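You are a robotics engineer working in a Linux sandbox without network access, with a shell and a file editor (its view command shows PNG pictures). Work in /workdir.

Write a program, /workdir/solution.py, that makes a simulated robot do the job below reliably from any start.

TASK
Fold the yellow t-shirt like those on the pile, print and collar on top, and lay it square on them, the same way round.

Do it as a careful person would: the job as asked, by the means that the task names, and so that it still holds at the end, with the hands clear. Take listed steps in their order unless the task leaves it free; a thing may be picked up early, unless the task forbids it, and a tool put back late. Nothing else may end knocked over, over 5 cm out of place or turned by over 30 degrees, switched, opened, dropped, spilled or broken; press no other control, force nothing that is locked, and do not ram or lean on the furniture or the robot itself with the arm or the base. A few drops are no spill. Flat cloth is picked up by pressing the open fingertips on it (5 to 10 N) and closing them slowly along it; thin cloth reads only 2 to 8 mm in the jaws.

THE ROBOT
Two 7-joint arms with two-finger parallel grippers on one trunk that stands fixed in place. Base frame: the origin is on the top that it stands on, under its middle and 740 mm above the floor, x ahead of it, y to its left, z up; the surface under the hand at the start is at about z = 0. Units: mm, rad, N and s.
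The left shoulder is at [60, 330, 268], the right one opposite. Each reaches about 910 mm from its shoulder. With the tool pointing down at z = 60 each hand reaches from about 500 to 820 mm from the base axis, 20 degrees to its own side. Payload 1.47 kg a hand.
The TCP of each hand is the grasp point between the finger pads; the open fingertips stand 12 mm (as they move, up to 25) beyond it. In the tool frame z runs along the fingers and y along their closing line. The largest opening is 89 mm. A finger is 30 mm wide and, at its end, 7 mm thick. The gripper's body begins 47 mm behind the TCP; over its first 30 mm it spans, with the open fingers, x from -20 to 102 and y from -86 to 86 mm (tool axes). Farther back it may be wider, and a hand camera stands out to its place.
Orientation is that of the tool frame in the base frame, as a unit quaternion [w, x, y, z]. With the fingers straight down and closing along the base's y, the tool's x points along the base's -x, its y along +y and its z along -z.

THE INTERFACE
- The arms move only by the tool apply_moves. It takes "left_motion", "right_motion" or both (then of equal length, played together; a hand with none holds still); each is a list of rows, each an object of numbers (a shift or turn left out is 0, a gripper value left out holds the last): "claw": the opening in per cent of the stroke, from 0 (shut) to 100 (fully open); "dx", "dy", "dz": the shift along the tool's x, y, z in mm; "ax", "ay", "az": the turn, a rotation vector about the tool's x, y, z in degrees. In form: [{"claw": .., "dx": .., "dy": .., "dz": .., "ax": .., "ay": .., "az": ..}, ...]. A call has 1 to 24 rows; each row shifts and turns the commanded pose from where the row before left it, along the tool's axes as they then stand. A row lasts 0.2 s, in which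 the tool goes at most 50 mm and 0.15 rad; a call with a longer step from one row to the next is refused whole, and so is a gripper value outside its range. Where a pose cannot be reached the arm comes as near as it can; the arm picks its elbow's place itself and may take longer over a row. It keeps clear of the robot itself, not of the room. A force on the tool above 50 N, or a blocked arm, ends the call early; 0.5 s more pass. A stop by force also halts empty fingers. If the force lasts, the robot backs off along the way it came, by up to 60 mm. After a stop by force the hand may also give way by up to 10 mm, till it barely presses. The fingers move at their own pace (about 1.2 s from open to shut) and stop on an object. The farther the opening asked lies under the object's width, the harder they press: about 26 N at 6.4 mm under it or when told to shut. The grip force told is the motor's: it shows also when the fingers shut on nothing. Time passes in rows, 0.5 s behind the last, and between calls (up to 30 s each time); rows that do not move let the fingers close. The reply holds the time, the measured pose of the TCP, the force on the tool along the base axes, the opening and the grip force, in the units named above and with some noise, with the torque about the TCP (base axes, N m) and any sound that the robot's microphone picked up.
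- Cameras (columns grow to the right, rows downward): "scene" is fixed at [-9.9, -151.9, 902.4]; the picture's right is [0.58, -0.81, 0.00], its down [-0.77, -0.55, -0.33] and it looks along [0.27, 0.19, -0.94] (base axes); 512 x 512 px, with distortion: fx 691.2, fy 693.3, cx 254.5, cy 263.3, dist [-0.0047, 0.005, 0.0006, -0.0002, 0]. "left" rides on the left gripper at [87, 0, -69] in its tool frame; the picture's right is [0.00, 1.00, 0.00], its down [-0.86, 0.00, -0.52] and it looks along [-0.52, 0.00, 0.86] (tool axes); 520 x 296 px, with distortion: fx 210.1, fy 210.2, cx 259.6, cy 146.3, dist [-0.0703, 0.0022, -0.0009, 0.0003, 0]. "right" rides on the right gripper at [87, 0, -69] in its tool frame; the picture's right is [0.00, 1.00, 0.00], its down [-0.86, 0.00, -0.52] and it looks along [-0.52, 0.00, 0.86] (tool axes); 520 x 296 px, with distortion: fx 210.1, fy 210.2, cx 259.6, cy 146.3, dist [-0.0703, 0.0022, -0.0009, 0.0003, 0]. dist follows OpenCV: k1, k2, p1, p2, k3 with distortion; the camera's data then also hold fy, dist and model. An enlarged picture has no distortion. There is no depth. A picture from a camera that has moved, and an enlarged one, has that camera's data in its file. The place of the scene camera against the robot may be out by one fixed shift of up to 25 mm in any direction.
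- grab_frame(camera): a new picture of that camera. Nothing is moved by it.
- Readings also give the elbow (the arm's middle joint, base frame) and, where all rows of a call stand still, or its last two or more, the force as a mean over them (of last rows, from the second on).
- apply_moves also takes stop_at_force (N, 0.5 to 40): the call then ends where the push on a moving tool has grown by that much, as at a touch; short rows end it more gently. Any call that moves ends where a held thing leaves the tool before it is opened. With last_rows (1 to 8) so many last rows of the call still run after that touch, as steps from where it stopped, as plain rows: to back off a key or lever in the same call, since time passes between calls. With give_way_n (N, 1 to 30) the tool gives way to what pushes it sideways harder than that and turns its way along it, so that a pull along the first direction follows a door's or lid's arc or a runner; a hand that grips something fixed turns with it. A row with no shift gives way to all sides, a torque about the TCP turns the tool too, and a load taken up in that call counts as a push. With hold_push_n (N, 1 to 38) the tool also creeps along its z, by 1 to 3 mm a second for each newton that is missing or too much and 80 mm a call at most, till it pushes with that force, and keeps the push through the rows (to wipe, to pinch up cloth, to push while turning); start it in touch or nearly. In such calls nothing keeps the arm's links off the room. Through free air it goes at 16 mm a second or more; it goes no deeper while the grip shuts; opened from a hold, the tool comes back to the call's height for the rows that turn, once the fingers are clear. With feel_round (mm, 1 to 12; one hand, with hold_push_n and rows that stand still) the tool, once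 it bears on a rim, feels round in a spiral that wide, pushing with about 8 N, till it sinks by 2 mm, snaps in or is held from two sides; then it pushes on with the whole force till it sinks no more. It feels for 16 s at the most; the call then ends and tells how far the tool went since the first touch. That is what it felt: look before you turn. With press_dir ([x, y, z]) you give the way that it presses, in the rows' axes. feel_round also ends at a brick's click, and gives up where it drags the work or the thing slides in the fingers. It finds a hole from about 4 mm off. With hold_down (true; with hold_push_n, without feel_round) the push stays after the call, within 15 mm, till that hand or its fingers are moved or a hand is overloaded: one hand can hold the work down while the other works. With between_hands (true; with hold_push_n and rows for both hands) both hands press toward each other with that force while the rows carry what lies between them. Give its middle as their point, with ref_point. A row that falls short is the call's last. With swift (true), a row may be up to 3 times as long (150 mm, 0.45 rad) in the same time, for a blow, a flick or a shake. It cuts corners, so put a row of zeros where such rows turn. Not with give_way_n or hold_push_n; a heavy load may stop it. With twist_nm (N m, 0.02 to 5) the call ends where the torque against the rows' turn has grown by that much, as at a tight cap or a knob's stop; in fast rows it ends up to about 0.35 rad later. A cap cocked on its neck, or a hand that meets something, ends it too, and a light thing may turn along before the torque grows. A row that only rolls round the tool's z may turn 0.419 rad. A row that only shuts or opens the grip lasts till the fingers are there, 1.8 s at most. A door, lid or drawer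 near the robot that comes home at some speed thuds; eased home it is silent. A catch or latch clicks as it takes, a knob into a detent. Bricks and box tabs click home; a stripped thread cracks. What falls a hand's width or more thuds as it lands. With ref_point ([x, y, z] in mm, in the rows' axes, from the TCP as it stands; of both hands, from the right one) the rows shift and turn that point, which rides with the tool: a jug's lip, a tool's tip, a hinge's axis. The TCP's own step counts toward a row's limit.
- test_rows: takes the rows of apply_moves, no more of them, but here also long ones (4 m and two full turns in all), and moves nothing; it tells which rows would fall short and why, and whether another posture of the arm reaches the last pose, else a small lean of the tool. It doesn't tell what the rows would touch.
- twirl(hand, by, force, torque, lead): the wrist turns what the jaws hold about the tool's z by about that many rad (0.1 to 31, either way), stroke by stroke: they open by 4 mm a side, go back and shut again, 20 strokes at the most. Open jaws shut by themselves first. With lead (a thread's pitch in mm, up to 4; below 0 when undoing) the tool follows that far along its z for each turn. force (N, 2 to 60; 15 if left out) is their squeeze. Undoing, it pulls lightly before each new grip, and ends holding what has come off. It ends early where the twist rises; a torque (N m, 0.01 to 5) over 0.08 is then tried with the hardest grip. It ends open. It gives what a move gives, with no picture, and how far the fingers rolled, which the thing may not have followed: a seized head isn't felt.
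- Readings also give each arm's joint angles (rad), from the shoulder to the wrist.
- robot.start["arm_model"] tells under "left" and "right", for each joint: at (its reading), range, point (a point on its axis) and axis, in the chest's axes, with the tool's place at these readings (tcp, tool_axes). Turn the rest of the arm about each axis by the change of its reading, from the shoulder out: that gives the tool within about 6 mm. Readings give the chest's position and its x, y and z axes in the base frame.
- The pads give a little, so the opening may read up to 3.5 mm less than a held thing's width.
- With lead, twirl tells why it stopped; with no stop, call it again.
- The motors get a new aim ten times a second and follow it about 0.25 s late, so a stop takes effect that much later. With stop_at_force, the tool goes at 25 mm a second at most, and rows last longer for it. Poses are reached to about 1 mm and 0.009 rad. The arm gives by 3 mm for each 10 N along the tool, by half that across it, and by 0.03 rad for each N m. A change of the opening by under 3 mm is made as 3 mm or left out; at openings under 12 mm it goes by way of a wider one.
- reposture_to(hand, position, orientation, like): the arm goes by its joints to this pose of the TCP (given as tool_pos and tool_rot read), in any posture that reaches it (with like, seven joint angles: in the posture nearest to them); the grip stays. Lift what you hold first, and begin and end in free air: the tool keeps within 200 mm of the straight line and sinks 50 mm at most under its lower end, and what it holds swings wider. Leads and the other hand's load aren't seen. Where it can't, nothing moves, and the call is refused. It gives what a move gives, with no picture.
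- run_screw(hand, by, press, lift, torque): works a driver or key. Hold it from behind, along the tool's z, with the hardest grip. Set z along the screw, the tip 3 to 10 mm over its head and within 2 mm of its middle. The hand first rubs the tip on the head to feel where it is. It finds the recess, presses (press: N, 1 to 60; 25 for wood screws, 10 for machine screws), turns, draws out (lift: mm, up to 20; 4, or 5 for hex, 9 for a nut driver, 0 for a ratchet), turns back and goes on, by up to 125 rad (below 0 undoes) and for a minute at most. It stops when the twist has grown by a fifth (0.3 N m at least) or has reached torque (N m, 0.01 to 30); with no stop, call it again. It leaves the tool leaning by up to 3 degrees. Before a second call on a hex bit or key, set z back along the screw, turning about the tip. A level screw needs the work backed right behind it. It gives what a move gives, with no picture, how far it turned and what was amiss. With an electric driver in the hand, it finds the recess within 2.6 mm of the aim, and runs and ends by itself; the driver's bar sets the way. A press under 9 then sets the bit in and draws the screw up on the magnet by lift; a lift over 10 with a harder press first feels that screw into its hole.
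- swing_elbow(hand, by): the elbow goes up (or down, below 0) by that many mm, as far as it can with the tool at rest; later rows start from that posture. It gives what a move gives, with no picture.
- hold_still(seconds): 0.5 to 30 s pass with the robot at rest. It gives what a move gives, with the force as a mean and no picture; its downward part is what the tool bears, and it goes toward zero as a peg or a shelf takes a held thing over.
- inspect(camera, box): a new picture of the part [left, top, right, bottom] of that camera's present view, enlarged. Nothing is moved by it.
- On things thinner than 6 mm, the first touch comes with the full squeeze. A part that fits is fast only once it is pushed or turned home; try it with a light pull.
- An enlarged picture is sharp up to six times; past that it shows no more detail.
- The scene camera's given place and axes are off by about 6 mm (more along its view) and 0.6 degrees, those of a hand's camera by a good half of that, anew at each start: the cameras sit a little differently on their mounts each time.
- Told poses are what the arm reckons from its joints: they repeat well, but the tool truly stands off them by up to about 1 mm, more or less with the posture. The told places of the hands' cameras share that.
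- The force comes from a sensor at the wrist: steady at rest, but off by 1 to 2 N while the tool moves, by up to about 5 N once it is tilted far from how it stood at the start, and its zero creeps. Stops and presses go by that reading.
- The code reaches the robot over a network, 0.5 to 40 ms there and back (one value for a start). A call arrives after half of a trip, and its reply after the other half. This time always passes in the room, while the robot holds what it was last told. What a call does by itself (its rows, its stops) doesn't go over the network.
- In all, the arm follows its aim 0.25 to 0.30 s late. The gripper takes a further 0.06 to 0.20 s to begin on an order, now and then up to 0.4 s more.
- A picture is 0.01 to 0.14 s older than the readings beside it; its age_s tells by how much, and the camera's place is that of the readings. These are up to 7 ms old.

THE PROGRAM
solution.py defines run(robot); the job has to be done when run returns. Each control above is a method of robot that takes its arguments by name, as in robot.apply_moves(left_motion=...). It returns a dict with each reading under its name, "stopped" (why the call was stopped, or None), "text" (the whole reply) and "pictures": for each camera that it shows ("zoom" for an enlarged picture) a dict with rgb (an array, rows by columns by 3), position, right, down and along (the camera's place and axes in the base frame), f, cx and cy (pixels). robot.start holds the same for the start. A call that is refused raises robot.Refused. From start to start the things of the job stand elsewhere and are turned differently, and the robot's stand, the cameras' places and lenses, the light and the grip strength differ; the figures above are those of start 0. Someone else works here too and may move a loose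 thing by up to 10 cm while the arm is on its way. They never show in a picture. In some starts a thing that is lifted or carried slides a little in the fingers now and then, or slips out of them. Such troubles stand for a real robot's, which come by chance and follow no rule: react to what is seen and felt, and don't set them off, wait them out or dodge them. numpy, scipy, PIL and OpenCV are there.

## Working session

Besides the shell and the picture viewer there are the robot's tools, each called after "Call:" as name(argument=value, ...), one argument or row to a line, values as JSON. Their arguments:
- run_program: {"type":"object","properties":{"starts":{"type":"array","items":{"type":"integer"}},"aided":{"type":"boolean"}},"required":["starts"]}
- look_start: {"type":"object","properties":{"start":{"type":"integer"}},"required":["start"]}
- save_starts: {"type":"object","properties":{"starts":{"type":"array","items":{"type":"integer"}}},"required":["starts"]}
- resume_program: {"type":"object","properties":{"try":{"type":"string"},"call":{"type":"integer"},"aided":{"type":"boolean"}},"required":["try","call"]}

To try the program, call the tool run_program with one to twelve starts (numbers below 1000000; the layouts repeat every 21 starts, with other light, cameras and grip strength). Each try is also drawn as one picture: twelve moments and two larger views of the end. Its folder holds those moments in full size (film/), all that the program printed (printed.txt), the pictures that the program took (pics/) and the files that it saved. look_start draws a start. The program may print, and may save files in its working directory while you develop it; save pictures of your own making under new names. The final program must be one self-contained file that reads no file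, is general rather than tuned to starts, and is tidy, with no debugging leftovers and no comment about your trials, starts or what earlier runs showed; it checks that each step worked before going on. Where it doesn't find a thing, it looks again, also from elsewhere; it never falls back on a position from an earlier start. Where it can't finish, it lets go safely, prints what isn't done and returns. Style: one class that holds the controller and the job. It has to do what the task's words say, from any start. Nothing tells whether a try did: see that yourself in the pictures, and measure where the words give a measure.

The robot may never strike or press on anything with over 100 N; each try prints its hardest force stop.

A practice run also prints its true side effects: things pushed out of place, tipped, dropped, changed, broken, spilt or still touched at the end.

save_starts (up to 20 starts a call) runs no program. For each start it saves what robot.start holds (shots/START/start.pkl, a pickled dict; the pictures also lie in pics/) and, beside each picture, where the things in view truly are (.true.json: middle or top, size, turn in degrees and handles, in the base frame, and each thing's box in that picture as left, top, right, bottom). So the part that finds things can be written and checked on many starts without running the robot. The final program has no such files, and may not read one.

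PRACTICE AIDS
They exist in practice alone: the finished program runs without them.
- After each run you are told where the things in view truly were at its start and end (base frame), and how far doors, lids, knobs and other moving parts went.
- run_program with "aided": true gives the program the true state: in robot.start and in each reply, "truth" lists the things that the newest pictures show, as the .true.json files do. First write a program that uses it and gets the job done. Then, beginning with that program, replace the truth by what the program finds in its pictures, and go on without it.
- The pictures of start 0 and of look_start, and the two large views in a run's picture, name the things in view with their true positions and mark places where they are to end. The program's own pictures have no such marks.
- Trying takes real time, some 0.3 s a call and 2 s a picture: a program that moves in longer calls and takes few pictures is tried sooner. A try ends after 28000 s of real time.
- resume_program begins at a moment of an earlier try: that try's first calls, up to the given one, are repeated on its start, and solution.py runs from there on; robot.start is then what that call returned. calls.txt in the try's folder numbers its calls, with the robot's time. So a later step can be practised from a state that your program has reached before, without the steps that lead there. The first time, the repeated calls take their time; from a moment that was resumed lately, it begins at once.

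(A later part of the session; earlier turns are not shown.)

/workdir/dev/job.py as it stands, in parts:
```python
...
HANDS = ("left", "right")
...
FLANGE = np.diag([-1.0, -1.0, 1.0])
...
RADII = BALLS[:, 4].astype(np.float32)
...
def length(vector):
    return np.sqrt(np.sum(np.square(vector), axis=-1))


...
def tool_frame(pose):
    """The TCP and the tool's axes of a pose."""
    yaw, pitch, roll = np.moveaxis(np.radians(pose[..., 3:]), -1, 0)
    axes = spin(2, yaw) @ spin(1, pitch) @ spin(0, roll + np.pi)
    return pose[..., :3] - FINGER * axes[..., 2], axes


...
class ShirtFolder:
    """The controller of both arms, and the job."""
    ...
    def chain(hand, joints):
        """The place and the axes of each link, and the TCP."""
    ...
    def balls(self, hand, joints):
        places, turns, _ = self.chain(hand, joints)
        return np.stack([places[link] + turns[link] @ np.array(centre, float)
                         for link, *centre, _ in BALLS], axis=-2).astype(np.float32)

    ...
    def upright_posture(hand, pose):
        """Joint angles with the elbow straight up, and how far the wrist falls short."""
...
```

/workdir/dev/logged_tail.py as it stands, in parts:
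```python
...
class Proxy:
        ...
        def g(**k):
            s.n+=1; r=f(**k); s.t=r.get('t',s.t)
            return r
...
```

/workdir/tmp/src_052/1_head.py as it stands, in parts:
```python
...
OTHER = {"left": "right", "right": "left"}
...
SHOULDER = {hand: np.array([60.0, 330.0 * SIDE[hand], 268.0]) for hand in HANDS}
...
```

View /workdir/tmp/a.png

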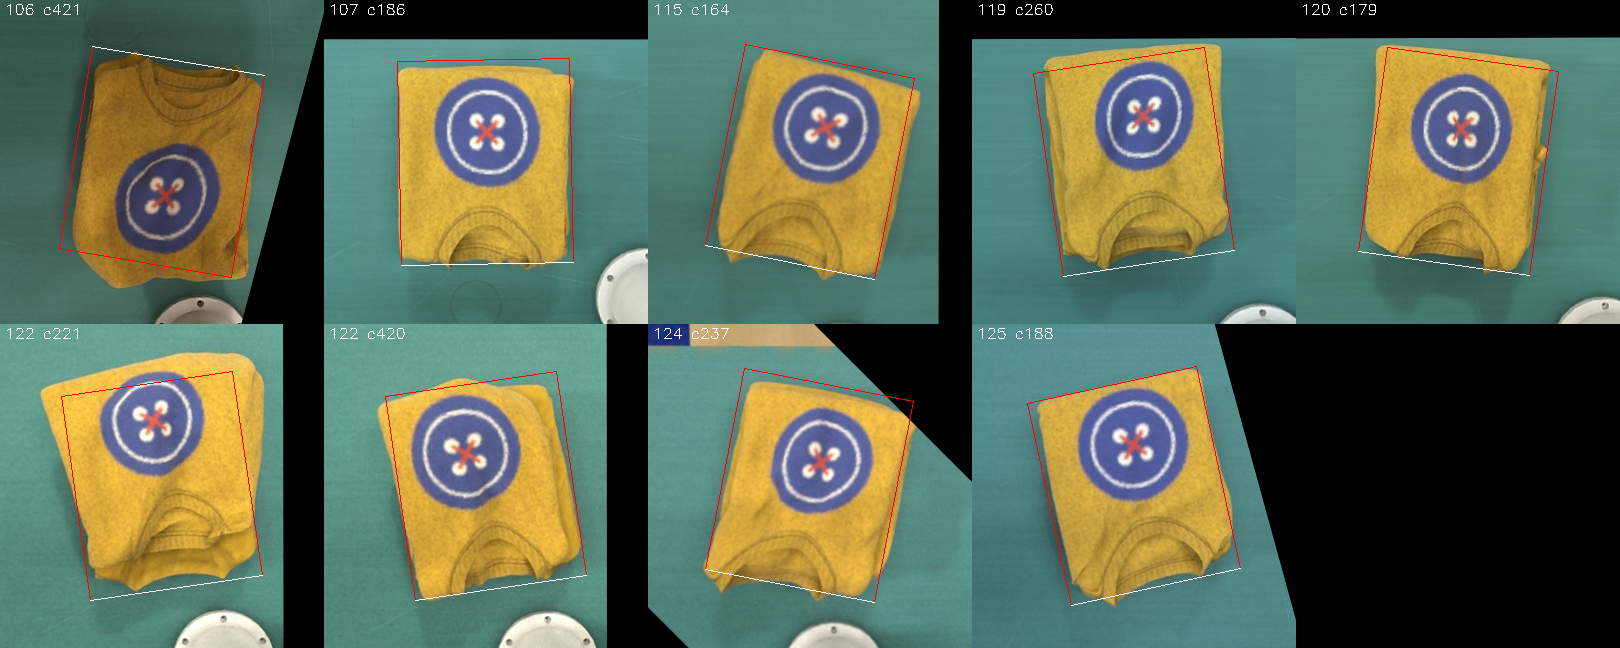

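```bash
cd /workdir; awk '/ c1(3[0-9]|4[0-9]|5[0-9]|6[0-5])\]/' runs/052_start108/log.txt | cut -c1-230;  awk '/ c1(4[0-9]|5[0-9]|6[0-1])\]/' runs/052_start108/moves.txt | sed 's/ T\[[^]]*\]//g; s/ F\[[^]]*\]//g' | cut -c1-260; grep "pile Pile" runs/052_start108/log.txt | head -1
```

```text
[1109s t=266 c131]   area 81176 print 0
[1109s t=266 c131] > spread [array([ 300., -192.]), array([532., 174.])]
[1110s t=266 c131] > pinch plans 2/0.01
[1187s t=282 c136]   grip [3.5, 5.7]
[1214s t=285 c137] > stretch 46.85854800576661
[1231s t=287 c138]   span 440.0 stopped in row 4 (left hand): the force on the tool changed by as much as was asked; the commanded pose now lies on the row's line, as far along as the tool got
[1292s t=295 c141] > see_shirt
[1301s t=301 c146]   area 80400 print 0
[1301s t=301 c146] > lay_out [array([ 467.6, -237. ]), array([ 189.6, -297.2])]
[1301s t=301 c146] > faces_up [array([ 467.6, -237. ]), array([ 189.6, -297.2])]
[1301s t=301 c146]   up False
[1305s t=301 c146] > pinch 40 [-0.  1.] plans 30/0.49 23/0.49 21/0.23
[1317s t=312 c157] an arm has no free way
[1317s t=312 c157] > see_shirt
[1322s t=315 c161]   area 80344 print 0
[1322s t=315 c161] > lay_out [array([ 467.5, -235.1]), array([ 190.4, -297.5])]
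[1322s t=315 c161] > faces_up [array([ 467.5, -235.1]), array([ 190.4, -297.5])]
[1322s t=315 c161]   up False
[1326s t=315 c161] > pinch 40 [-0.  1.] plans 29/0.46 22/0.46 21/0.23
[1290s t=294 c140] apply_moves {'left_motion': 3, 'right_motion': 3} l:[208, 146, 23, -86, 13, -12] o35.6 q3=0.4 e[52, 313, 565] r:[212, -289, 22, 60, 12, 24] o35.6 q3=-0.3 e[40, -360, 564]  
[1292s t=295 c141] apply_moves {'left_motion': 3, 'right_motion': 3} l:[205, 146, 124, -86, 12, -12] o35.6 q3=0.3 e[-23, 360, 552] r:[207, -289, 122, 60, 24, 24] o35.6 q3=-0.2 e[-4, -373, 555]  
[1294s t=297 c142] reposture_to {'hand': 'right'} l:[205, 146, 124, -86, 12, -12] o35.6 q3=0.3 e[-21, 359, 553] r:[400, -440, 260, 0, 0, 0] o35.6 q3=-0.0 e[-5, -311, 558]  
[1298s t=300 c143] reposture_to {'hand': 'left'} l:[385, -72, 480, 0, -12, 0] o35.6 q3=0.0 e[124, 234, 543] r:[400, -440, 260, 0, 0, 0] o35.6 q3=-0.0 e[-5, -311, 558]  
[1300s t=301 c144] apply_moves {'left_motion': 1} l:[385, -72, 481, 0, -12, 0] o88.8 q3=0.0 e[124, 234, 542] r:[400, -440, 260, 0, 0, 0] o35.6 q3=-0.0 e[-5, -311, 558]  
[1309s t=307 c147] reposture_to {'hand': 'left'} l:[447, -224, 110, 12, 0, 0] o88.8 q3=0.0 e[205, 123, 425] r:[400, -440, 260, 0, 0, 0] o35.6 q3=-0.0 e[-5, -311, 558]  
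[1311s t=308 c148] reposture_to {'hand': 'right'} l:[447, -225, 110, 12, 0, 0] o88.8 q3=0.0 e[205, 124, 426] r:[320, -440, 280, 13, 0, 0] o35.6 q3=-0.0 e[-74, -275, 528]  
[1313s t=309 c151] reposture_to {'hand': 'right'} l:[447, -224, 110, 12, 0, 0] o88.8 q3=0.0 e[205, 124, 426] r:[420, -440, 280, 13, 0, 0] o35.6 q3=-0.0 e[11, -316, 561]  
[1315s t=311 c154] reposture_to {'hand': 'right'} l:[447, -224, 110, 12, 0, 0] o88.8 q3=0.0 e[205, 124, 426] r:[320, -440, 279, 20, 0, 0] o35.6 q3=-0.0 e[-76, -277, 527]  
[1317s t=312 c156] reposture_to {'hand': 'right'} l:[447, -224, 110, 12, 0, 0] o88.8 q3=0.0 e[205, 124, 426] r:[420, -440, 280, 20, 0, 0] o35.6 q3=0.0 e[12, -315, 561]  
[1318s t=313 c158] reposture_to {'hand': 'right'} l:[447, -224, 110, 12, 0, 0] o88.8 q3=0.0 e[205, 124, 426] r:[400, -440, 260, 0, 0, 0] o35.6 q3=-0.0 e[-6, -310, 558]  
[1321s t=315 c159] reposture_to {'hand': 'left'} l:[384, -73, 481, 0, -12, 0] o88.8 q3=0.0 e[123, 234, 543] r:[400, -440, 260, 0, 0, 0] o35.6 q3=-0.0 e[-6, -310, 558]  
[46s t=43 c30]   pile Pile(centre=array([322.6, 348.5]), collar=np.float64(-157.28558921813965), length=np.float64(215.9622901089416), width=np.float64(181.3792475472889), top=np.float64(59.5913077311337), mark=array([-39.9,   3.8]), skew=0.0) 570 [-688.  796.]
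```

```bash
cd /workdir; awk '/ c(19[2-9]|20[0-9]|21[0-4])\]/' runs/052_start106/moves.txt | sed 's/ T\[[^]]*\]//g; s/ F\[[^]]*\]//g' | cut -c1-260; echo; awk '/ c(39[7-9]|40[0-9]|41[0-9])\]/' runs/052_start106/moves.txt | sed 's/ T\[[^]]*\]//g; s/ F\[[^]]*\]//g' | cut -c1-260; grep "pile Pile" runs/052_start106/log.txt | cut -c1-140
```

```text
[1248s t=366 c193] reposture_to {'hand': 'left'} l:[420, 220, 280, -51, 0, 0] o88.4 q3=0.0 e[11, 345, 561] r:[400, -440, 260, 0, 0, 0] o88.4 q3=-0.0 e[-7, -310, 557]  
[1252s t=368 c194] reposture_to {'hand': 'left'} l:[480, -197, 110, 3, 0, 0] o88.4 q3=0.0 e[217, 135, 429] r:[400, -440, 260, 0, 0, 0] o88.4 q3=-0.0 e[-7, -310, 557]  
[1253s t=369 c195] reposture_to {'hand': 'right'} l:[480, -197, 110, 3, 0, 0] o88.4 q3=0.0 e[217, 135, 429] r:[319, -440, 280, 9, 0, 0] o88.4 q3=0.0 e[-74, -273, 528]  
[1255s t=371 c196] reposture_to {'hand': 'right'} l:[480, -197, 111, 3, 0, 0] o88.4 q3=0.0 e[217, 135, 429] r:[247, -197, 110, 18, 12, 0] o88.4 q3=0.0 e[-30, -386, 546]  
[1257s t=372 c197] apply_moves {'left_motion': 1, 'right_motion': 1} l:[480, -197, 111, 3, 0, 0] o58.4 q3=0.0 e[217, 135, 429] r:[247, -197, 110, 18, 12, 0] o58.4 q3=0.0 e[-30, -385, 546]  
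[1262s t=374 c198] apply_moves {'left_motion': 4, 'right_motion': 4} l:[422, -199, 17, 3, 12, 10] o58.4 q3=0.1 e[233, 100, 346] r:[288, -205, 14, 18, 0, 10] o58.4 q3=-0.2 e[40, -359, 564]  
[1293s t=376 c199] apply_moves {'left_motion': 9, 'right_motion': 9, 'hold_push_n': 7.0} l:[418, -169, 7, 3, 12, 10] o6.8 q3=0.0 e[229, 116, 388] r:[279, -177, 10, 18, 0, 20] o9.2 q3=-0.4 e[61, -360, 564]  
[1304s t=377 c200] apply_moves {'right_motion': 1} l:[418, -169, 7, 3, 12, 10] o6.8 q3=0.0 e[229, 116, 388] r:[280, -176, 10, 18, 0, 20] o9.2 q3=-0.4 e[61, -360, 564]  
[1344s t=380 c201] apply_moves {'left_motion': 8, 'right_motion': 8} l:[422, -158, 91, 2, 0, 0] o6.4 q3=0.0 e[183, 169, 486] r:[285, -165, 93, 18, -12, -24] o8.4 q3=0.6 e[-48, -338, 545]  
[1360s t=381 c202] reposture_to {'hand': 'right'} l:[423, -157, 91, 2, 0, 0] o6.4 q3=0.0 e[183, 169, 486] r:[285, -165, 90, 18, -12, -24] o8.4 q3=0.0 e[22, -380, 559]  
[1417s t=387 c203] apply_moves {'left_motion': 24, 'right_motion': 24} l:[326, 352, 284, 66, 12, 12] o6.0 q3=-0.5 e[-22, 393, 547] r:[266, 227, 281, 66, -12, 0] o8.0 q3=-0.0 e[97, -224, 544]  
[1434s t=388 c204] apply_moves {'left_motion': 4, 'right_motion': 4} l:[294, 458, 285, 81, 12, 12] o6.0 q3=-0.6 e[-49, 391, 538] r:[270, 322, 281, 81, -12, 12] o8.0 q3=0.0 e[148, -126, 467]  
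[1457s t=390 c205] reposture_to {'hand': 'left'} l:[290, 457, 281, 81, 12, 12] o6.0 q3=-0.0 e[-12, 290, 554] r:[270, 322, 281, 81, -12, 12] o8.0 q3=0.0 e[148, -127, 467]  
[1466s t=392 c206] apply_moves {'left_motion': 2, 'right_motion': 2} l:[234, 456, 281, 81, 18, 6] o6.0 q3=-0.1 e[-54, 267, 536] r:[214, 322, 282, 81, -12, 24] o8.0 q3=0.1 e[149, -137, 476]  
[1473s t=392 c207] reposture_to {'hand': 'left'} l:[234, 457, 281, 81, 18, 6] o6.0 q3=-0.0 e[-32, 243, 538] r:[213, 322, 281, 81, -12, 24] o8.0 q3=0.1 e[149, -137, 476]  
[1489s t=394 c208] apply_moves {'left_motion': 2, 'right_motion': 2} l:[178, 456, 281, 81, 24, 0] o5.2 q3=-0.3 e[-87, 253, 516] r:[157, 322, 281, 81, -12, 36] o8.0 q3=0.2 e[151, -145, 482]  
[1501s t=396 c210] hold_still {'seconds': 1.0} l:[178, 456, 281, 81, 24, 0] o5.2 q3=-0.3 e[-87, 253, 516] r:[157, 322, 281, 81, -12, 36] o8.0 q3=0.2 e[151, -145, 482]  
[1517s t=398 c212] apply_moves {'left_motion': 3} l:[178, 456, 281, 81, 24, 0] o35.2 q3=-0.3 e[-87, 253, 516] r:[157, 322, 281, 81, -12, 36] o8.0 q3=0.2 e[151, -144, 482]  
[1526s t=399 c213] apply_moves {'left_motion': 3} l:[177, 457, 362, 81, 24, 0] o35.2 q3=-0.3 e[-75, 263, 525] r:[157, 322, 281, 81, -12, 36] o8.0 q3=0.2 e[151, -144, 482]  
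[1542s t=401 c214] reposture_to {'hand': 'left'} l:[399, 440, 259, 0, 0, 0] o35.2 q3=-0.0 e[-5, 311, 558] r:[157, 322, 281, 81, -12, 36] o8.0 q3=0.2 e[151, -145, 482]  

[2925s t=773 c398] reposture_to {'hand': 'left'} l:[420, 219, 280, -53, 0, 0] o88.8 q3=0.0 e[11, 344, 561] r:[400, -440, 260, 0, 0, 0] o88.8 q3=-0.0 e[-6, -310, 558]  
[2927s t=776 c399] reposture_to {'hand': 'left'} l:[487, -204, 110, -1, 0, 0] o88.8 q3=0.0 e[222, 128, 414] r:[400, -440, 260, 0, 0, 0] o88.8 q3=-0.0 e[-6, -310, 558]  
[2928s t=777 c400] reposture_to {'hand': 'right'} l:[487, -204, 110, -1, 0, 0] o88.8 q3=0.0 e[222, 128, 415] r:[320, -440, 280, 7, 0, 0] o88.8 q3=0.0 e[-73, -273, 528]  
[2930s t=778 c401] reposture_to {'hand': 'right'} l:[488, -204, 110, -1, 0, 0] o88.8 q3=0.0 e[222, 128, 415] r:[245, -194, 110, 14, 12, 0] o88.8 q3=0.0 e[-29, -387, 546]  
[2931s t=780 c402] apply_moves {'left_motion': 1, 'right_motion': 1} l:[488, -204, 110, -1, 0, 0] o56.8 q3=0.0 e[222, 128, 415] r:[245, -194, 110, 14, 12, 0] o56.8 q3=0.0 e[-29, -387, 546]  
[2935s t=781 c403] apply_moves {'left_motion': 5, 'right_motion': 5} l:[430, -202, 16, -1, 12, 8] o56.8 q3=0.0 e[234, 100, 341] r:[296, -200, 14, -1, 0, 10] o56.8 q3=-0.2 e[39, -357, 564]  
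[2956s t=784 c404] apply_moves {'left_motion': 9, 'right_motion': 9, 'hold_push_n': 7.0} l:[429, -174, 11, -1, 12, 8] o6.8 q3=0.0 e[232, 116, 383] r:[297, -168, 11, -1, 0, 20] o6.8 q3=-0.5 e[67, -362, 564]  
[2973s t=786 c405] apply_moves {'left_motion': 5, 'right_motion': 5} l:[431, -166, 59, -1, 5, 3] o6.4 q3=0.0 e[205, 144, 450] r:[295, -165, 61, -1, -15, 0] o6.0 q3=0.5 e[-55, -351, 542]  
[2984s t=788 c406] reposture_to {'hand': 'right'} l:[431, -166, 59, -1, 5, 3] o6.4 q3=0.0 e[205, 144, 450] r:[296, -164, 59, -1, -15, 0] o6.0 q3=0.0 e[-16, -387, 550]  
[2999s t=790 c407] apply_moves {'left_motion': 3, 'right_motion': 3} l:[431, -162, 90, -1, 0, 0] o6.4 q3=0.0 e[188, 162, 478] r:[295, -161, 90, -1, -24, -12] o5.2 q3=0.3 e[-35, -377, 546]  
[3036s t=796 c408] apply_moves {'left_motion': 24, 'right_motion': 24} l:[343, 298, 285, 56, 6, 12] o5.2 q3=-0.3 e[-7, 388, 552] r:[268, 186, 284, 56, -18, 0] o5.2 q3=0.2 e[79, -279, 561]  
[3052s t=798 c409] apply_moves {'left_motion': 7, 'right_motion': 7} l:[262, 461, 286, 80, 15, 12] o5.2 q3=-0.6 e[-71, 392, 528] r:[241, 327, 285, 84, -15, 15] o4.8 q3=0.3 e[161, -146, 479]  
[3067s t=800 c410] reposture_to {'hand': 'left'} l:[263, 461, 284, 80, 15, 12] o5.2 q3=0.0 e[-15, 277, 551] r:[241, 327, 284, 84, -15, 15] o4.8 q3=0.3 e[161, -145, 479]  
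[3075s t=801 c411] apply_moves {'left_motion': 3, 'right_motion': 3} l:[179, 461, 285, 80, 24, 12] o5.2 q3=-0.2 e[-41, 262, 540] r:[157, 327, 284, 95, -24, 24] o4.8 q3=0.5 e[157, -172, 501]  
[3083s t=803 c412] reposture_to {'hand': 'right'} l:[179, 461, 284, 80, 24, 12] o5.2 q3=-0.2 e[-41, 261, 539] r:[157, 327, 285, 95, -24, 24] o4.8 q3=0.0 e[122, -159, 503]  
[3090s t=804 c413] hold_still {'seconds': 1.0} l:[179, 461, 284, 80, 24, 12] o5.2 q3=-0.2 e[-41, 261, 539] r:[157, 327, 284, 95, -24, 24] o4.8 q3=0.0 e[123, -159, 503]  
[3123s t=808 c414] apply_moves {'left_motion': 17, 'right_motion': 17} l:[356, 432, 85, 80, 0, 24] o4.8 q3=0.3 e[112, 341, 561] r:[334, 300, 91, 81, -24, 24] o4.4 q3=-0.0 e[185, -132, 452]  
[3132s t=810 c415] apply_moves {'left_motion': 3, 'right_motion': 3} l:[356, 432, 85, 80, 0, 24] o40.0 q3=0.3 e[112, 341, 561] r:[334, 300, 90, 81, -24, 24] o39.6 q3=-0.0 e[184, -132, 452]  
[3140s t=812 c416] apply_moves {'left_motion': 5, 'right_motion': 5} l:[380, 428, 185, 80, 0, 24] o40.0 q3=0.3 e[89, 329, 564] r:[358, 295, 191, 81, -24, 24] o39.6 q3=-0.1 e[182, -148, 470]  
[3142s t=814 c417] reposture_to {'hand': 'right'} l:[380, 429, 185, 80, 0, 24] o40.0 q3=0.3 e[90, 329, 564] r:[400, -440, 260, 0, 0, 0] o39.6 q3=-0.0 e[-5, -311, 558]  
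[3146s t=819 c418] reposture_to {'hand': 'left'} l:[303, 438, 360, -105, -12, 0] o40.0 q3=-0.0 e[-32, 273, 545] r:[400, -440, 260, 0, 0, 0] o39.6 q3=-0.0 e[-5, -311, 558]  
[3147s t=821 c419] apply_moves {'left_motion': 1} l:[303, 438, 360, -105, -12, 0] o88.4 q3=-0.0 e[-32, 273, 545] r:[400, -440, 260, 0, 0, 0] o39.6 q3=-0.0 e[-5, -311, 558]  
[37s t=33 c26]   pile Pile(centre=array([200.9, -78.6]), collar=np.float64(-11.309928894042969), length=np.float64(215.0064390115569), width
[293s t=135 c73]   pile Pile(centre=array([287. , 375.1]), collar=np.float64(-9.462326049804688), length=np.float64(215.0064390115569), widt
[1239s t=360 c192]   pile Pile(centre=array([287.2, 375.3]), collar=np.float64(-8.746162414550781), length=np.float64(215.0064390115569), wi
[2915s t=766 c397]   pile Pile(centre=array([287. , 374.9]), collar=np.float64(-9.462326049804688), length=np.float64(215.0064390115569), wi
[3234s t=843 c429]   pile Pile(centre=array([245.8, 164.1]), collar=np.float64(-6.892425537109375), length=np.float64(215.0064390115569), wi
[3403s t=871 c439]   pile Pile(centre=array([222.6, -98.8]), collar=np.float64(-3.8140792846679688), length=np.float64(215.0064390115569), w
[3455s t=891 c448]   pile Pile(centre=array([222.3, -83.1]), collar=np.float64(-0.66619873046875), length=np.float64(215.0064390115569), wid
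[3496s t=908 c457]   pile Pile(centre=array([186.9, -95.3]), collar=np.float64(4.258845806121826), length=np.float64(215.0064390115569), wid
```

```bash
cd /workdir; cat dev/emu.py; cat dev/load.py; cat dev/emuall.sh; nproc
```

```text
"emu.py SEED LAYOUT... : the job's moves on a kinematic stand-in"
import sys,time,traceback; sys.path.insert(0,'/workdir/dev')
import job
from job import *
from offline import LAY,A,Off,FLAT,STRIP,PACKET,SLEEVED
np.set_printoptions(precision=2,suppress=True,linewidth=170)
LOW=A(-6.28,-2.05,-6.28,-0.19,-6.28,-1.69,-6.28); HIGH=A(6.28,2.09,6.28,3.2,6.28,3.14,6.28)
import os
THICK=float(os.environ.get('THICK',7))
class Refused(Exception): pass
class Fake:
    Refused=Refused
    def __init__(s):
        s.j=ShirtFolder.__new__(ShirtFolder); s.q={h:s.j.upright_posture(h,s.j.rest_pose(h))[0] for h in HANDS}; s.o={h:88. for h in HANDS}; s.n=s.rep=0
    def frame(s,h):
        _,t,p=s.j.chain(h,s.q[h]); return p,t[6]@FLANGE
    def reply(s):
        s.n+=1; r={'stopped':None,'t':0}
        for h in HANDS:
            p,a=s.frame(h); x,y,z,w=Rotation.from_matrix(a).as_quat()
            r.update({h+'_tool_pos':p,h+'_tool_rot':[w,x,y,z],h+'_opening':s.o[h],h+'_joint angles':s.q[h]*SENSE[h]})
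        return r
    def hold_still(s,seconds): return s.reply()
    def reposture_to(s,hand,position,orientation,like):
        s.rep+=1; s.q[hand]=np.array(like)*SENSE[hand]; return s.reply()
    def apply_moves(s,**k):
        for h in HANDS:
            rows=k.get(h+'_motion')
            if not rows: continue
            p,a=s.frame(h); P=[]
            for r in rows:
                if 'claw' in r: s.o[h]=max(r['claw']*.89,THICK)
                p=p+a@A(*[r.get(c,0) for c in('dx','dy','dz')]); a=a@Rotation.from_rotvec([r.get(c,0) for c in('ax','ay','az')],degrees=True).as_matrix()
                y,pi,ro=Rotation.from_matrix(a).as_euler('ZYX',degrees=True); P.append([*(p+FINGER*a[:,2]),y,pi,ro-180])
            P=np.array(P)
            if 'hold_push_n' in k: P[:,2]-=np.linspace(0,1,len(P))**.3*(P[-1,2]-6)
            s.q[h]=s.j.track(h,s.q[h],P)[-1]
        return s.reply()
class Emu(ShirtFolder):
    shape=Off.shape; tee=Off.tee
    def __init__(s,k,rng):
        super().__init__(Fake()); f,a,b,x,y,t=LAY[k]; s.far=f+rng.normal(0,3); s.ends=(a,b); s.pile=Pile(A(x,y)+rng.normal(0,4,2),wrap(t+90),215,181,60); s.log=[]; s.out=[]
    def plan(s,st,pile,*a):
        p=super().plan(st,pile,*a); s.log.append((p,pile)); return p
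    def snap(s,*a): return None
    def check_pile(s): s.look(above(s.pile.centre,60),0,470.)
    def crease_seen(s,*a): pass
    def stretch(s,m): pass
    def shove(s,p,n):
        a=s.pile.centre; super().shove(p,n); s.out.append(f'[{p.hand[0]}>{s.pile.centre.round().astype(int)}]')
    def see_shirt(s):
        s.look(above([s.middle_line(),np.clip(s.spot[1],-520,520)],0),90,590.); return s.heap
    def step(s,tag,f,*a):
        s.log=[]; r0=s.robot.rep
        try:
            r=f(*a); e='' if r is not False else ' FALSE'
        except Mishap as m:
            tb=traceback.extract_tb(m.__traceback__); e=f' !!{m} in {">".join(t.name+":"+str(t.lineno) for t in tb[1:])} '+' '.join(f'{h[0]}{s.aim[h].astype(int).tolist()} q{s.joints(h)}' for h in HANDS)
            if 'reach' in e:
                from why import why
                p,pile=min(s.log,key=lambda a:a[0].strain); p=p._replace(paths={h:np.vstack([q[h] for q in p.paths]) for h in p.paths[0]}); e+='\n   '+why(s,p,pile,vars(job))
            s.holding=set()
            for h in HANDS: s.robot.q[h]=s.upright_posture(h,s.rest_pose(h))[0]; s.aim[h]=s.rest_pose(h)
            s.now=s.robot.reply(); e+='\n'
        best=min((p for p,_ in s.log[-4:]),key=lambda p:p.cost,default=None) if tag!='stack' else s.log[-1][0]
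        s.out.append(f'{tag}'+(f':{best.cost:.0f}/{best.strain:.2f}' if best else '')+e)
        if tag not in('room','bring','return'):
            try: s.see_shirt()
            except Mishap as m: s.out.append(f'!!look {m}')
def scenario(k,seed,early=True):
    rng=np.random.default_rng(seed*100+k); N=lambda sd,n=None:rng.normal(0,sd,n)
    j=Emu(k,rng); s=j.pile_side(); j.out.append(f'== {k}')
    hy={1:200,8:180}.get(k,j.pile.centre[1]-s*330); j.heap=j.shape([A(280,hy)+110*unit(a) for a in range(0,360,30)]); j.spot=A(280,hy)
    ta=j.take_away
    def away(pl,z,g): ta(pl,z,g); g=g[0][0][0]; j.heap=j.shape([g+110*unit(a) for a in range(0,360,30)]); j.spot=g
    j.take_away=away; j.step('room',j.make_room); s=j.pile_side(); w=j.work_centre()
    if early:
        j.step('trail',j.trail,j.heap,j.spot+110*unit(rng.uniform(0,360)))
        y=j.wide_centre(285); x=min(390,j.far-130); long=j.shape(np.array([(x,y-260),(x+60,y),(x,y+250),(x-60,y)])+N(20,(4,2)))
        j.step('trail',j.trail,long,j.far_ends(long)[seed%2]); out=j.far>545; j.step('spread',j.spread,long,j.far_ends(long),out)
        outer=min(j.far-65,520); y=j.wide_centre(245); c=j.tee(Lie(A(min(j.far-70,515),y)+N(10,2),unit(180+N(10))),SLEEVED)
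        heldx,freex=(outer,max(outer-290,200)) if out else (max(outer-295,200),outer+N(10))
        for q in (1,-1):
            ends=[A(freex,y+q*rng.uniform(0,130)),A(heldx,y-q*240)]; cc=j.shape([ends[0],ends[1],A(heldx,y+q*240)]); j.step('spread2',j.spread,cc,ends)
        hem=j.find_hem(c)
        if hem:
            for up in (True,False): j.faces_up=lambda c,h:up; j.step('lay',j.lay_out,c,hem)
    lie=Lie(w-A(0,s*212)+N(8,2),unit(90*s+N(3))); c=j.tee(lie,FLAT); hem=j.find_hem(c); j.spot=w
    if early:
        j.faces_up=lambda c,h:False; j.step('relay',j.lay_out,c,hem); j.step('respread',j.spread,c,j.sleeve_tips(c,hem))
    for q in (1,-1): j.step('fold',j.fold_side,j.flap(c,lie,q),lie,q)
    j.step('halve',j.halve,j.tee(Lie(placed(lie,14,0),lie.axis),STRIP),lie)
    l3=Lie(placed(lie,412,0),-lie.axis); c=j.tee(l3,PACKET); pk=j.packet_in(c._replace(printed=placed(l3,270,0)+30*unit(np.arange(1000.)*3.6).T),c,l3)
    j.step('bring',j.bring_pile,c,pk); j.step('stack',j.stack,pk); j.pile=laden(j.pile); j.step('return',j.return_pile)
    return ' '.join(j.out)
if __name__=='__main__':
    seed=int(sys.argv[1])
    for k in map(int,sys.argv[2:]):
        t=time.time(); print(scenario(k,abs(seed),seed>=0),f'{time.time()-t:.0f}s',flush=True)
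import sys,glob,pickle; sys.path.insert(0,'/workdir/dev')
from job import *
np.set_printoptions(precision=1,suppress=True,linewidth=200)
def load(run,n,z=5.0):
    d=pickle.load(open(glob.glob('/workdir/runs/%s/snap_%03d.pkl'%(run,n))[0],'rb'))
    j=ShirtFolder.__new__(ShirtFolder); j.cells=ORIGIN+CELL*np.moveaxis(np.indices(GRID),0,-1)
    j.far,j.ends,j.pile=d['far'],d['ends'],d['pile'] and Pile(*d['pile']); j.misses=0; j.home=None; j.barred=set(); j.mounts={}; j.holding=set(); j.stacked=False; j.laid_up=None
    j.aim={h:j.rest_pose(h) for h in HANDS}
    t=next((t for t in d['truth'] or [] if 'own_corners' in t),None)
    return j,j.cloth_in(d.get('view') or [d['picture']],z),t
cd /workdir; export OMP_NUM_THREADS=1 OPENBLAS_NUM_THREADS=1
python dev/emu.py $1 0 1 2 3 4 5 6 7 8 9 > tmp/off1.txt 2>&1 &
python dev/emu.py $1 10 11 12 13 14 15 16 17 18 19 20 > tmp/off2.txt 2>&1; wait; cat tmp/off1.txt tmp/off2.txt | cut -c1-520
2
```

```bash
cd /workdir; sed -n '147,157p' runs/052_start108/calls.txt | cut -c1-400; head -3 runs/052_start108/calls.txt | cut -c1-200; grep -h "meet the other\|would meet" runs/05*/moves.txt runs/04*/moves.txt 2>/dev/null | sed 's/ T\[[^]]*\]//g; s/ F\[[^]]*\]//g' | cut -c1-420 | head -20
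```

```text
147 306.7 s reposture_to
148 307.8 s reposture_to
149 309.3 s reposture_to
150 310.7 s reposture_to
151 312.0 s reposture_to
152 313.3 s reposture_to
153 314.9 s reposture_to
154 314.9 s grab_frame
155 315.0 s inspect
156 320.0 s reposture_to
157 321.3 s reposture_to
1 1.1 s hold_still
2 4.9 s reposture_to
3 8.8 s reposture_to
[9159s t=1147 c554] apply_moves {'left_motion': 7, 'right_motion': 7} l:[174, 447, 87, -83, -24, 0] o40.0 q3=-0.5 e[-77, 256, 522] r:[157, 314, 89, -84, 23, -23] o40.0 q3=0.5 e[186, -149, 468]  ["right hand out of reach, approached as far as the arm can: row 4 (row 4: the arm would meet the robot's body; short by 3.0 mm and 0.035 rad)"]
[3562s t=336 c175] apply_moves {'left_motion': 16, 'right_motion': 16} l:[98, 602, 85, -74, 0, 0] o39.7 q3=-0.5 e[-25, 248, 541] r:[111, 467, 86, -77, 55, -33] o39.7 q3=0.8 e[209, -76, 310]  ["right hand out of reach, approached as far as the arm can: row 5 (row 5: the arm would meet the robot's body; short by 10.0 mm and 0.122 rad)"]
[7324s t=705 c355] apply_moves {'left_motion': 16, 'right_motion': 16} l:[99, 598, 86, -74, 0, 0] o40.3 q3=-0.5 e[-25, 242, 540] r:[115, 465, 86, -77, 54, -32] o40.0 q3=0.8 e[207, -76, 319]  ["right hand out of reach, approached as far as the arm can: row 5 (row 5: the arm would meet the robot's body; short by 10.0 mm and 0.122 rad)"]
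[1952s t=474 c237] apply_moves {'left_motion': 3, 'right_motion': 3} l:[181, -348, 272, -96, -24, -27] o5.0 q3=0.2 e[156, 135, 471] r:[163, -483, 270, -96, 16, 0] o4.3 q3=-0.1 e[-44, -186, 507]  ['left hand out of reach, approached as far as the arm can: row 2 (row 2: the arm would meet the other arm; short by 4.0 mm and 0.017 rad)']
[3236s t=834 c427] apply_moves {'left_motion': 6, 'right_motion': 6} l:[188, -349, 254, -102, -35, -23] o8.9 q3=0.1 e[147, 153, 491] r:[168, -485, 255, -95, 17, 0] o3.3 q3=-0.2 e[-55, -199, 510]  ['left hand out of reach, approached as far as the arm can: row 3 (row 3: the arm would meet the other arm; short by 6.0 mm and 0.087 rad)']
[1114s t=302 c158] apply_moves {'left_motion': 5, 'stop_at_force': 25} l:[110, 531, -2, 1, -24, 0] o88.8 q3=0.4 e[102, 291, 560] r:[400, -440, 260, 0, 0, 0] o31.6 q3=-0.0 e[-7, -311, 557]  ["left hand out of reach, approached as far as the arm can: row 2 (row 2: the arm would meet the robot's body; short by 8.0 mm and 0.0 rad)"]
[720s t=81 c52] apply_moves {'left_motion': 5} l:[188, -208, 124, -101, 7, 0] o0.0 q3=0.1 e[107, 163, 510] r:[400, -440, 261, 0, 0, 0] o88.7 q3=-0.0 e[-7, -312, 557]  ['left hand out of reach, approached as far as the arm can: row 5 (row 5: the arm would meet the other arm; short by 17.0 mm and 0.0 rad)']
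[724s t=84 c54] apply_moves {'left_motion': 5} l:[189, -207, 94, -101, 7, 0] o88.7 q3=0.1 e[110, 155, 504] r:[400, -440, 261, 0, 0, 0] o88.7 q3=-0.0 e[-7, -312, 557]  ['left hand out of reach, approached as far as the arm can: row 2 (row 2: the arm would meet the other arm; short by 18.0 mm and 0.0 rad)']
[1424s t=217 c112] apply_moves {'left_motion': 6, 'right_motion': 6} l:[160, -270, 19, 0, 12, 12] o31.2 q3=0.3 e[152, 79, 399] r:[416, -275, 20, 0, 0, 12] o31.5 q3=-0.3 e[118, -324, 560]  ["left hand out of reach, approached as far as the arm can: row 2 (row 2: the arm would meet the robot's body; short by 5.0 mm and 0.0 rad)"]
```

```bash
cd /workdir; cat > tmp/gap.py <<'E'
import sys,re,glob; sys.path.insert(0,'/workdir/dev')
from job import *
from scipy.optimize import least_squares
np.set_printoptions(precision=2,suppress=True,linewidth=200)
j=ShirtFolder.__new__(ShirtFolder)
def fit(h,pose,e):
    q0=j.upright_posture(h,pose)[0]; tcp,ax=tool_frame(pose)
    def f(q):
        p,t,now=j.chain(h,q); m=ax@FLANGE@t[6].T
        return np.r_[now-tcp,300*(m-m.T)[[2,0,1],[1,2,0]]/2,.3*(p[3]-e)]
    return least_squares(f,q0).x
def state(l):
    out={}
    for h,k in zip(HANDS,'lr'):
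        m=re.search(r' '+k+r':(\[.*?\]) .*? e(\[.*?\])',l); out[h]=np.array(eval(m[1]),float),np.array(eval(m[2]),float)
    return out
def gaps(b,o): return length(b[:,None]-o)-RADII[:,None]-RADII
if __name__=='__main__':
  rows=[]
  for f in glob.glob('/workdir/runs/05[12]*/moves.txt'):
    for l in open(f):
        if ' l:[' not in l: continue
        s=state(l); b={h:j.balls(h,j.upright_posture(h,s[h][0])[0]) for h in HANDS}
        if gaps(b['left'],b['right']).min()>75 and 'meet' not in l: continue
        q={h:fit(h,*s[h]) for h in HANDS}; b={h:j.balls(h,q[h]) for h in HANDS}; g=gaps(b['left'],b['right']); i=np.unravel_index(g.argmin(),g.shape)
        if 'meet the other' in l:
            print(f[-25:],l[:22],'MEET',[(tuple(map(int,np.unravel_index(k,g.shape))),int(g.ravel()[k])) for k in np.argsort(g.ravel())[:6]], q)
        rows.append((tuple(sorted(map(int,i))),g.min(),'meet' in l,f[-22:-10],l[:22]))
  from collections import defaultdict
  d=defaultdict(list)
  for r in rows: d[r[0]].append(int(r[1]))
  for k in sorted(d): print(k,len(d[k]),sorted(d[k])[:8])
E
time python tmp/gap.py
```

```text
ns/052_start105/moves.txt [1952s t=474 c237] app MEET [((15, 0), 53), ((17, 12), 69), ((17, 14), 72), ((17, 13), 82), ((15, 1), 92), ((13, 0), 97)] {'left': array([-1.07,  0.65, -0.19,  1.09, -0.51,  1.3 ,  0.68]), 'right': array([-0.98, -0.82, -0.13,  2.49,  0.06,  1.7 ,  0.61])}
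ns/052_start105/moves.txt [3236s t=834 c427] app MEET [((15, 0), 49), ((17, 12), 90), ((13, 0), 92), ((17, 14), 94), ((17, 0), 95), ((15, 1), 100)] {'left': array([-1.08,  0.55, -0.13,  1.35, -0.69,  1.09,  1.01]), 'right': array([-0.91, -0.8 , -0.18,  2.52,  0.04,  1.66,  0.64])}
(0, 9) 11 [35, 40, 42, 42, 46, 52, 53, 56]
(0, 10) 41 [-9, -6, -6, 21, 39, 39, 40, 40]
(0, 11) 2 [61, 66]
(0, 12) 12 [53, 57, 57, 57, 57, 58, 64, 65]
(0, 13) 73 [41, 41, 43, 46, 46, 46, 47, 47]
(0, 14) 20 [43, 43, 44, 44, 44, 44, 44, 45]
(0, 15) 52 [21, 21, 31, 35, 36, 37, 37, 39]
(0, 17) 23 [39, 40, 40, 40, 50, 56, 59, 59]
(1, 10) 2 [54, 54]
(2, 4) 1 [448]
(6, 10) 1 [30]
(6, 12) 47 [22, 22, 22, 22, 23, 23, 23, 24]
(6, 13) 7 [26, 26, 28, 30, 34, 34, 34]
(7, 9) 1 [46]
(7, 10) 24 [20, 21, 26, 28, 28, 30, 31, 32]
(7, 11) 3 [33, 46, 53]
(7, 12) 8 [40, 41, 41, 43, 43, 49, 49, 61]
(8, 9) 7 [14, 28, 37, 38, 49, 49, 51]
(8, 10) 315 [0, 12, 14, 14, 20, 20, 21, 23]
(8, 11) 2 [46, 52]
(8, 17) 2 [58, 69]
(9, 10) 147 [5, 6, 7, 10, 10, 12, 13, 13]
(9, 15) 3 [31, 31, 75]
(10, 10) 80 [23, 23, 26, 26, 26, 26, 26, 27]
(10, 11) 7 [26, 26, 41, 42, 42, 45, 46]
(10, 12) 12 [20, 60, 62, 62, 66, 67, 69, 70]
(10, 13) 6 [41, 49, 54, 56, 57, 57]
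(10, 14) 53 [53, 53, 53, 54, 54, 54, 54, 55]
(10, 15) 30 [55, 56, 56, 57, 58, 59, 59, 60]
(11, 14) 23 [26, 34, 34, 34, 34, 35, 36, 36]
(11, 15) 8 [38, 39, 40, 40, 41, 47, 51, 53]
(12, 14) 2 [40, 57]
(12, 15) 5 [33, 33, 34, 36, 60]
(12, 17) 164 [18, 18, 19, 20, 20, 20, 21, 21]
(13, 14) 4 [49, 50, 51, 67]
(13, 17) 89 [19, 19, 19, 20, 20, 20, 20, 22]
(14, 16) 8 [50, 51, 52, 52, 52, 53, 54, 55]
(14, 17) 138 [8, 18, 19, 22, 22, 23, 24, 24]
(15, 16) 2 [59, 62]
(15, 17) 57 [18, 18, 18, 19, 19, 19, 21, 22]
(17, 17) 70 [30, 31, 31, 31, 32, 33, 35, 36]
real	0m17.909s
user	0m17.911s
sys	0m0.120s
```

```bash
cd /workdir; cat > tmp/gap2.py <<'E'
import sys; sys.path.insert(0,'/workdir/tmp')
from gap import *
S=[]
for f in glob.glob('/workdir/runs/0[345]*/moves.txt'):
    for l in open(f):
        if ' l:[' not in l or ' e[' not in l: continue
        try: s=state(l)
        except Exception: continue
        for h in HANDS:
            b=j.balls(h,j.upright_posture(h,s[h][0])[0])
            if length(b[9:]-SHOULDER[OTHER[h]]).min()<205:
                S.append((h,{k:fit(k,*s[k]) for k in HANDS},'meet the other' in l,f[-22:-10]+l[:20],s[h][0]))
print(len(S))
for d in (0,30,50,70,90):
  for sg in ((1,1),):
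    out=[]
    for h,q,m,name,pose in S:
        o=OTHER[h]; p,t,_=j.chain(o,q[o]); c=p[1]+t[1]@[0,d,0]
        b=j.balls(h,q[h]); g=length(b-c)-RADII; out.append((round(float(g.min())),int(g.argmin()),h[0],m,name))
    print(d,'meet',[o[:3] for o in out if o[3]],'free',[o[:3] for o in sorted(o for o in out if not o[3])[:14]])
E
time python tmp/gap2.py
```

```text
1016
0 meet [(132, 15, 'l'), (128, 15, 'l'), (101, 17, 'l'), (114, 13, 'l')] free [(68, 10, 'r'), (71, 10, 'r'), (71, 10, 'r'), (93, 10, 'r'), (93, 10, 'r'), (95, 10, 'r'), (99, 15, 'r'), (100, 10, 'r'), (100, 15, 'r'), (101, 15, 'r'), (101, 17, 'l'), (103, 15, 'r'), (104, 15, 'r'), (105, 10, 'l')]
30 meet [(111, 15, 'l'), (104, 15, 'l'), (84, 13, 'l'), (89, 13, 'l')] free [(75, 10, 'r'), (80, 10, 'l'), (83, 13, 'l'), (86, 10, 'r'), (86, 10, 'r'), (87, 17, 'l'), (91, 9, 'l'), (92, 13, 'l'), (94, 17, 'l'), (94, 17, 'l'), (95, 10, 'l'), (95, 10, 'l'), (95, 10, 'l'), (95, 13, 'l')]
50 meet [(99, 15, 'l'), (89, 15, 'l'), (68, 13, 'l'), (74, 13, 'l')] free [(62, 9, 'l'), (67, 13, 'l'), (72, 13, 'l'), (74, 17, 'l'), (78, 13, 'l'), (80, 9, 'l'), (80, 13, 'l'), (81, 10, 'l'), (81, 10, 'l'), (81, 13, 'l'), (81, 13, 'l'), (82, 10, 'l'), (82, 13, 'l'), (82, 13, 'l')]
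70 meet [(90, 15, 'l'), (77, 15, 'l'), (53, 13, 'l'), (60, 13, 'l')] free [(43, 9, 'l'), (53, 13, 'l'), (53, 13, 'l'), (61, 13, 'l'), (63, 17, 'l'), (66, 13, 'l'), (67, 13, 'l'), (67, 13, 'l'), (68, 10, 'l'), (68, 10, 'l'), (68, 13, 'l'), (69, 13, 'l'), (69, 13, 'l'), (69, 13, 'l')]
90 meet [(83, 15, 'l'), (67, 15, 'l'), (41, 13, 'l'), (49, 13, 'l')] free [(23, 9, 'l'), (33, 13, 'l'), (41, 13, 'l'), (45, 13, 'l'), (54, 13, 'l'), (55, 13, 'l'), (55, 13, 'l'), (55, 17, 'l'), (56, 13, 'l'), (57, 10, 'l'), (57, 13, 'l'), (57, 13, 'l'), (57, 13, 'l'), (58, 10, 'l')]
real	0m20.851s
user	0m20.893s
sys	0m0.112s
```

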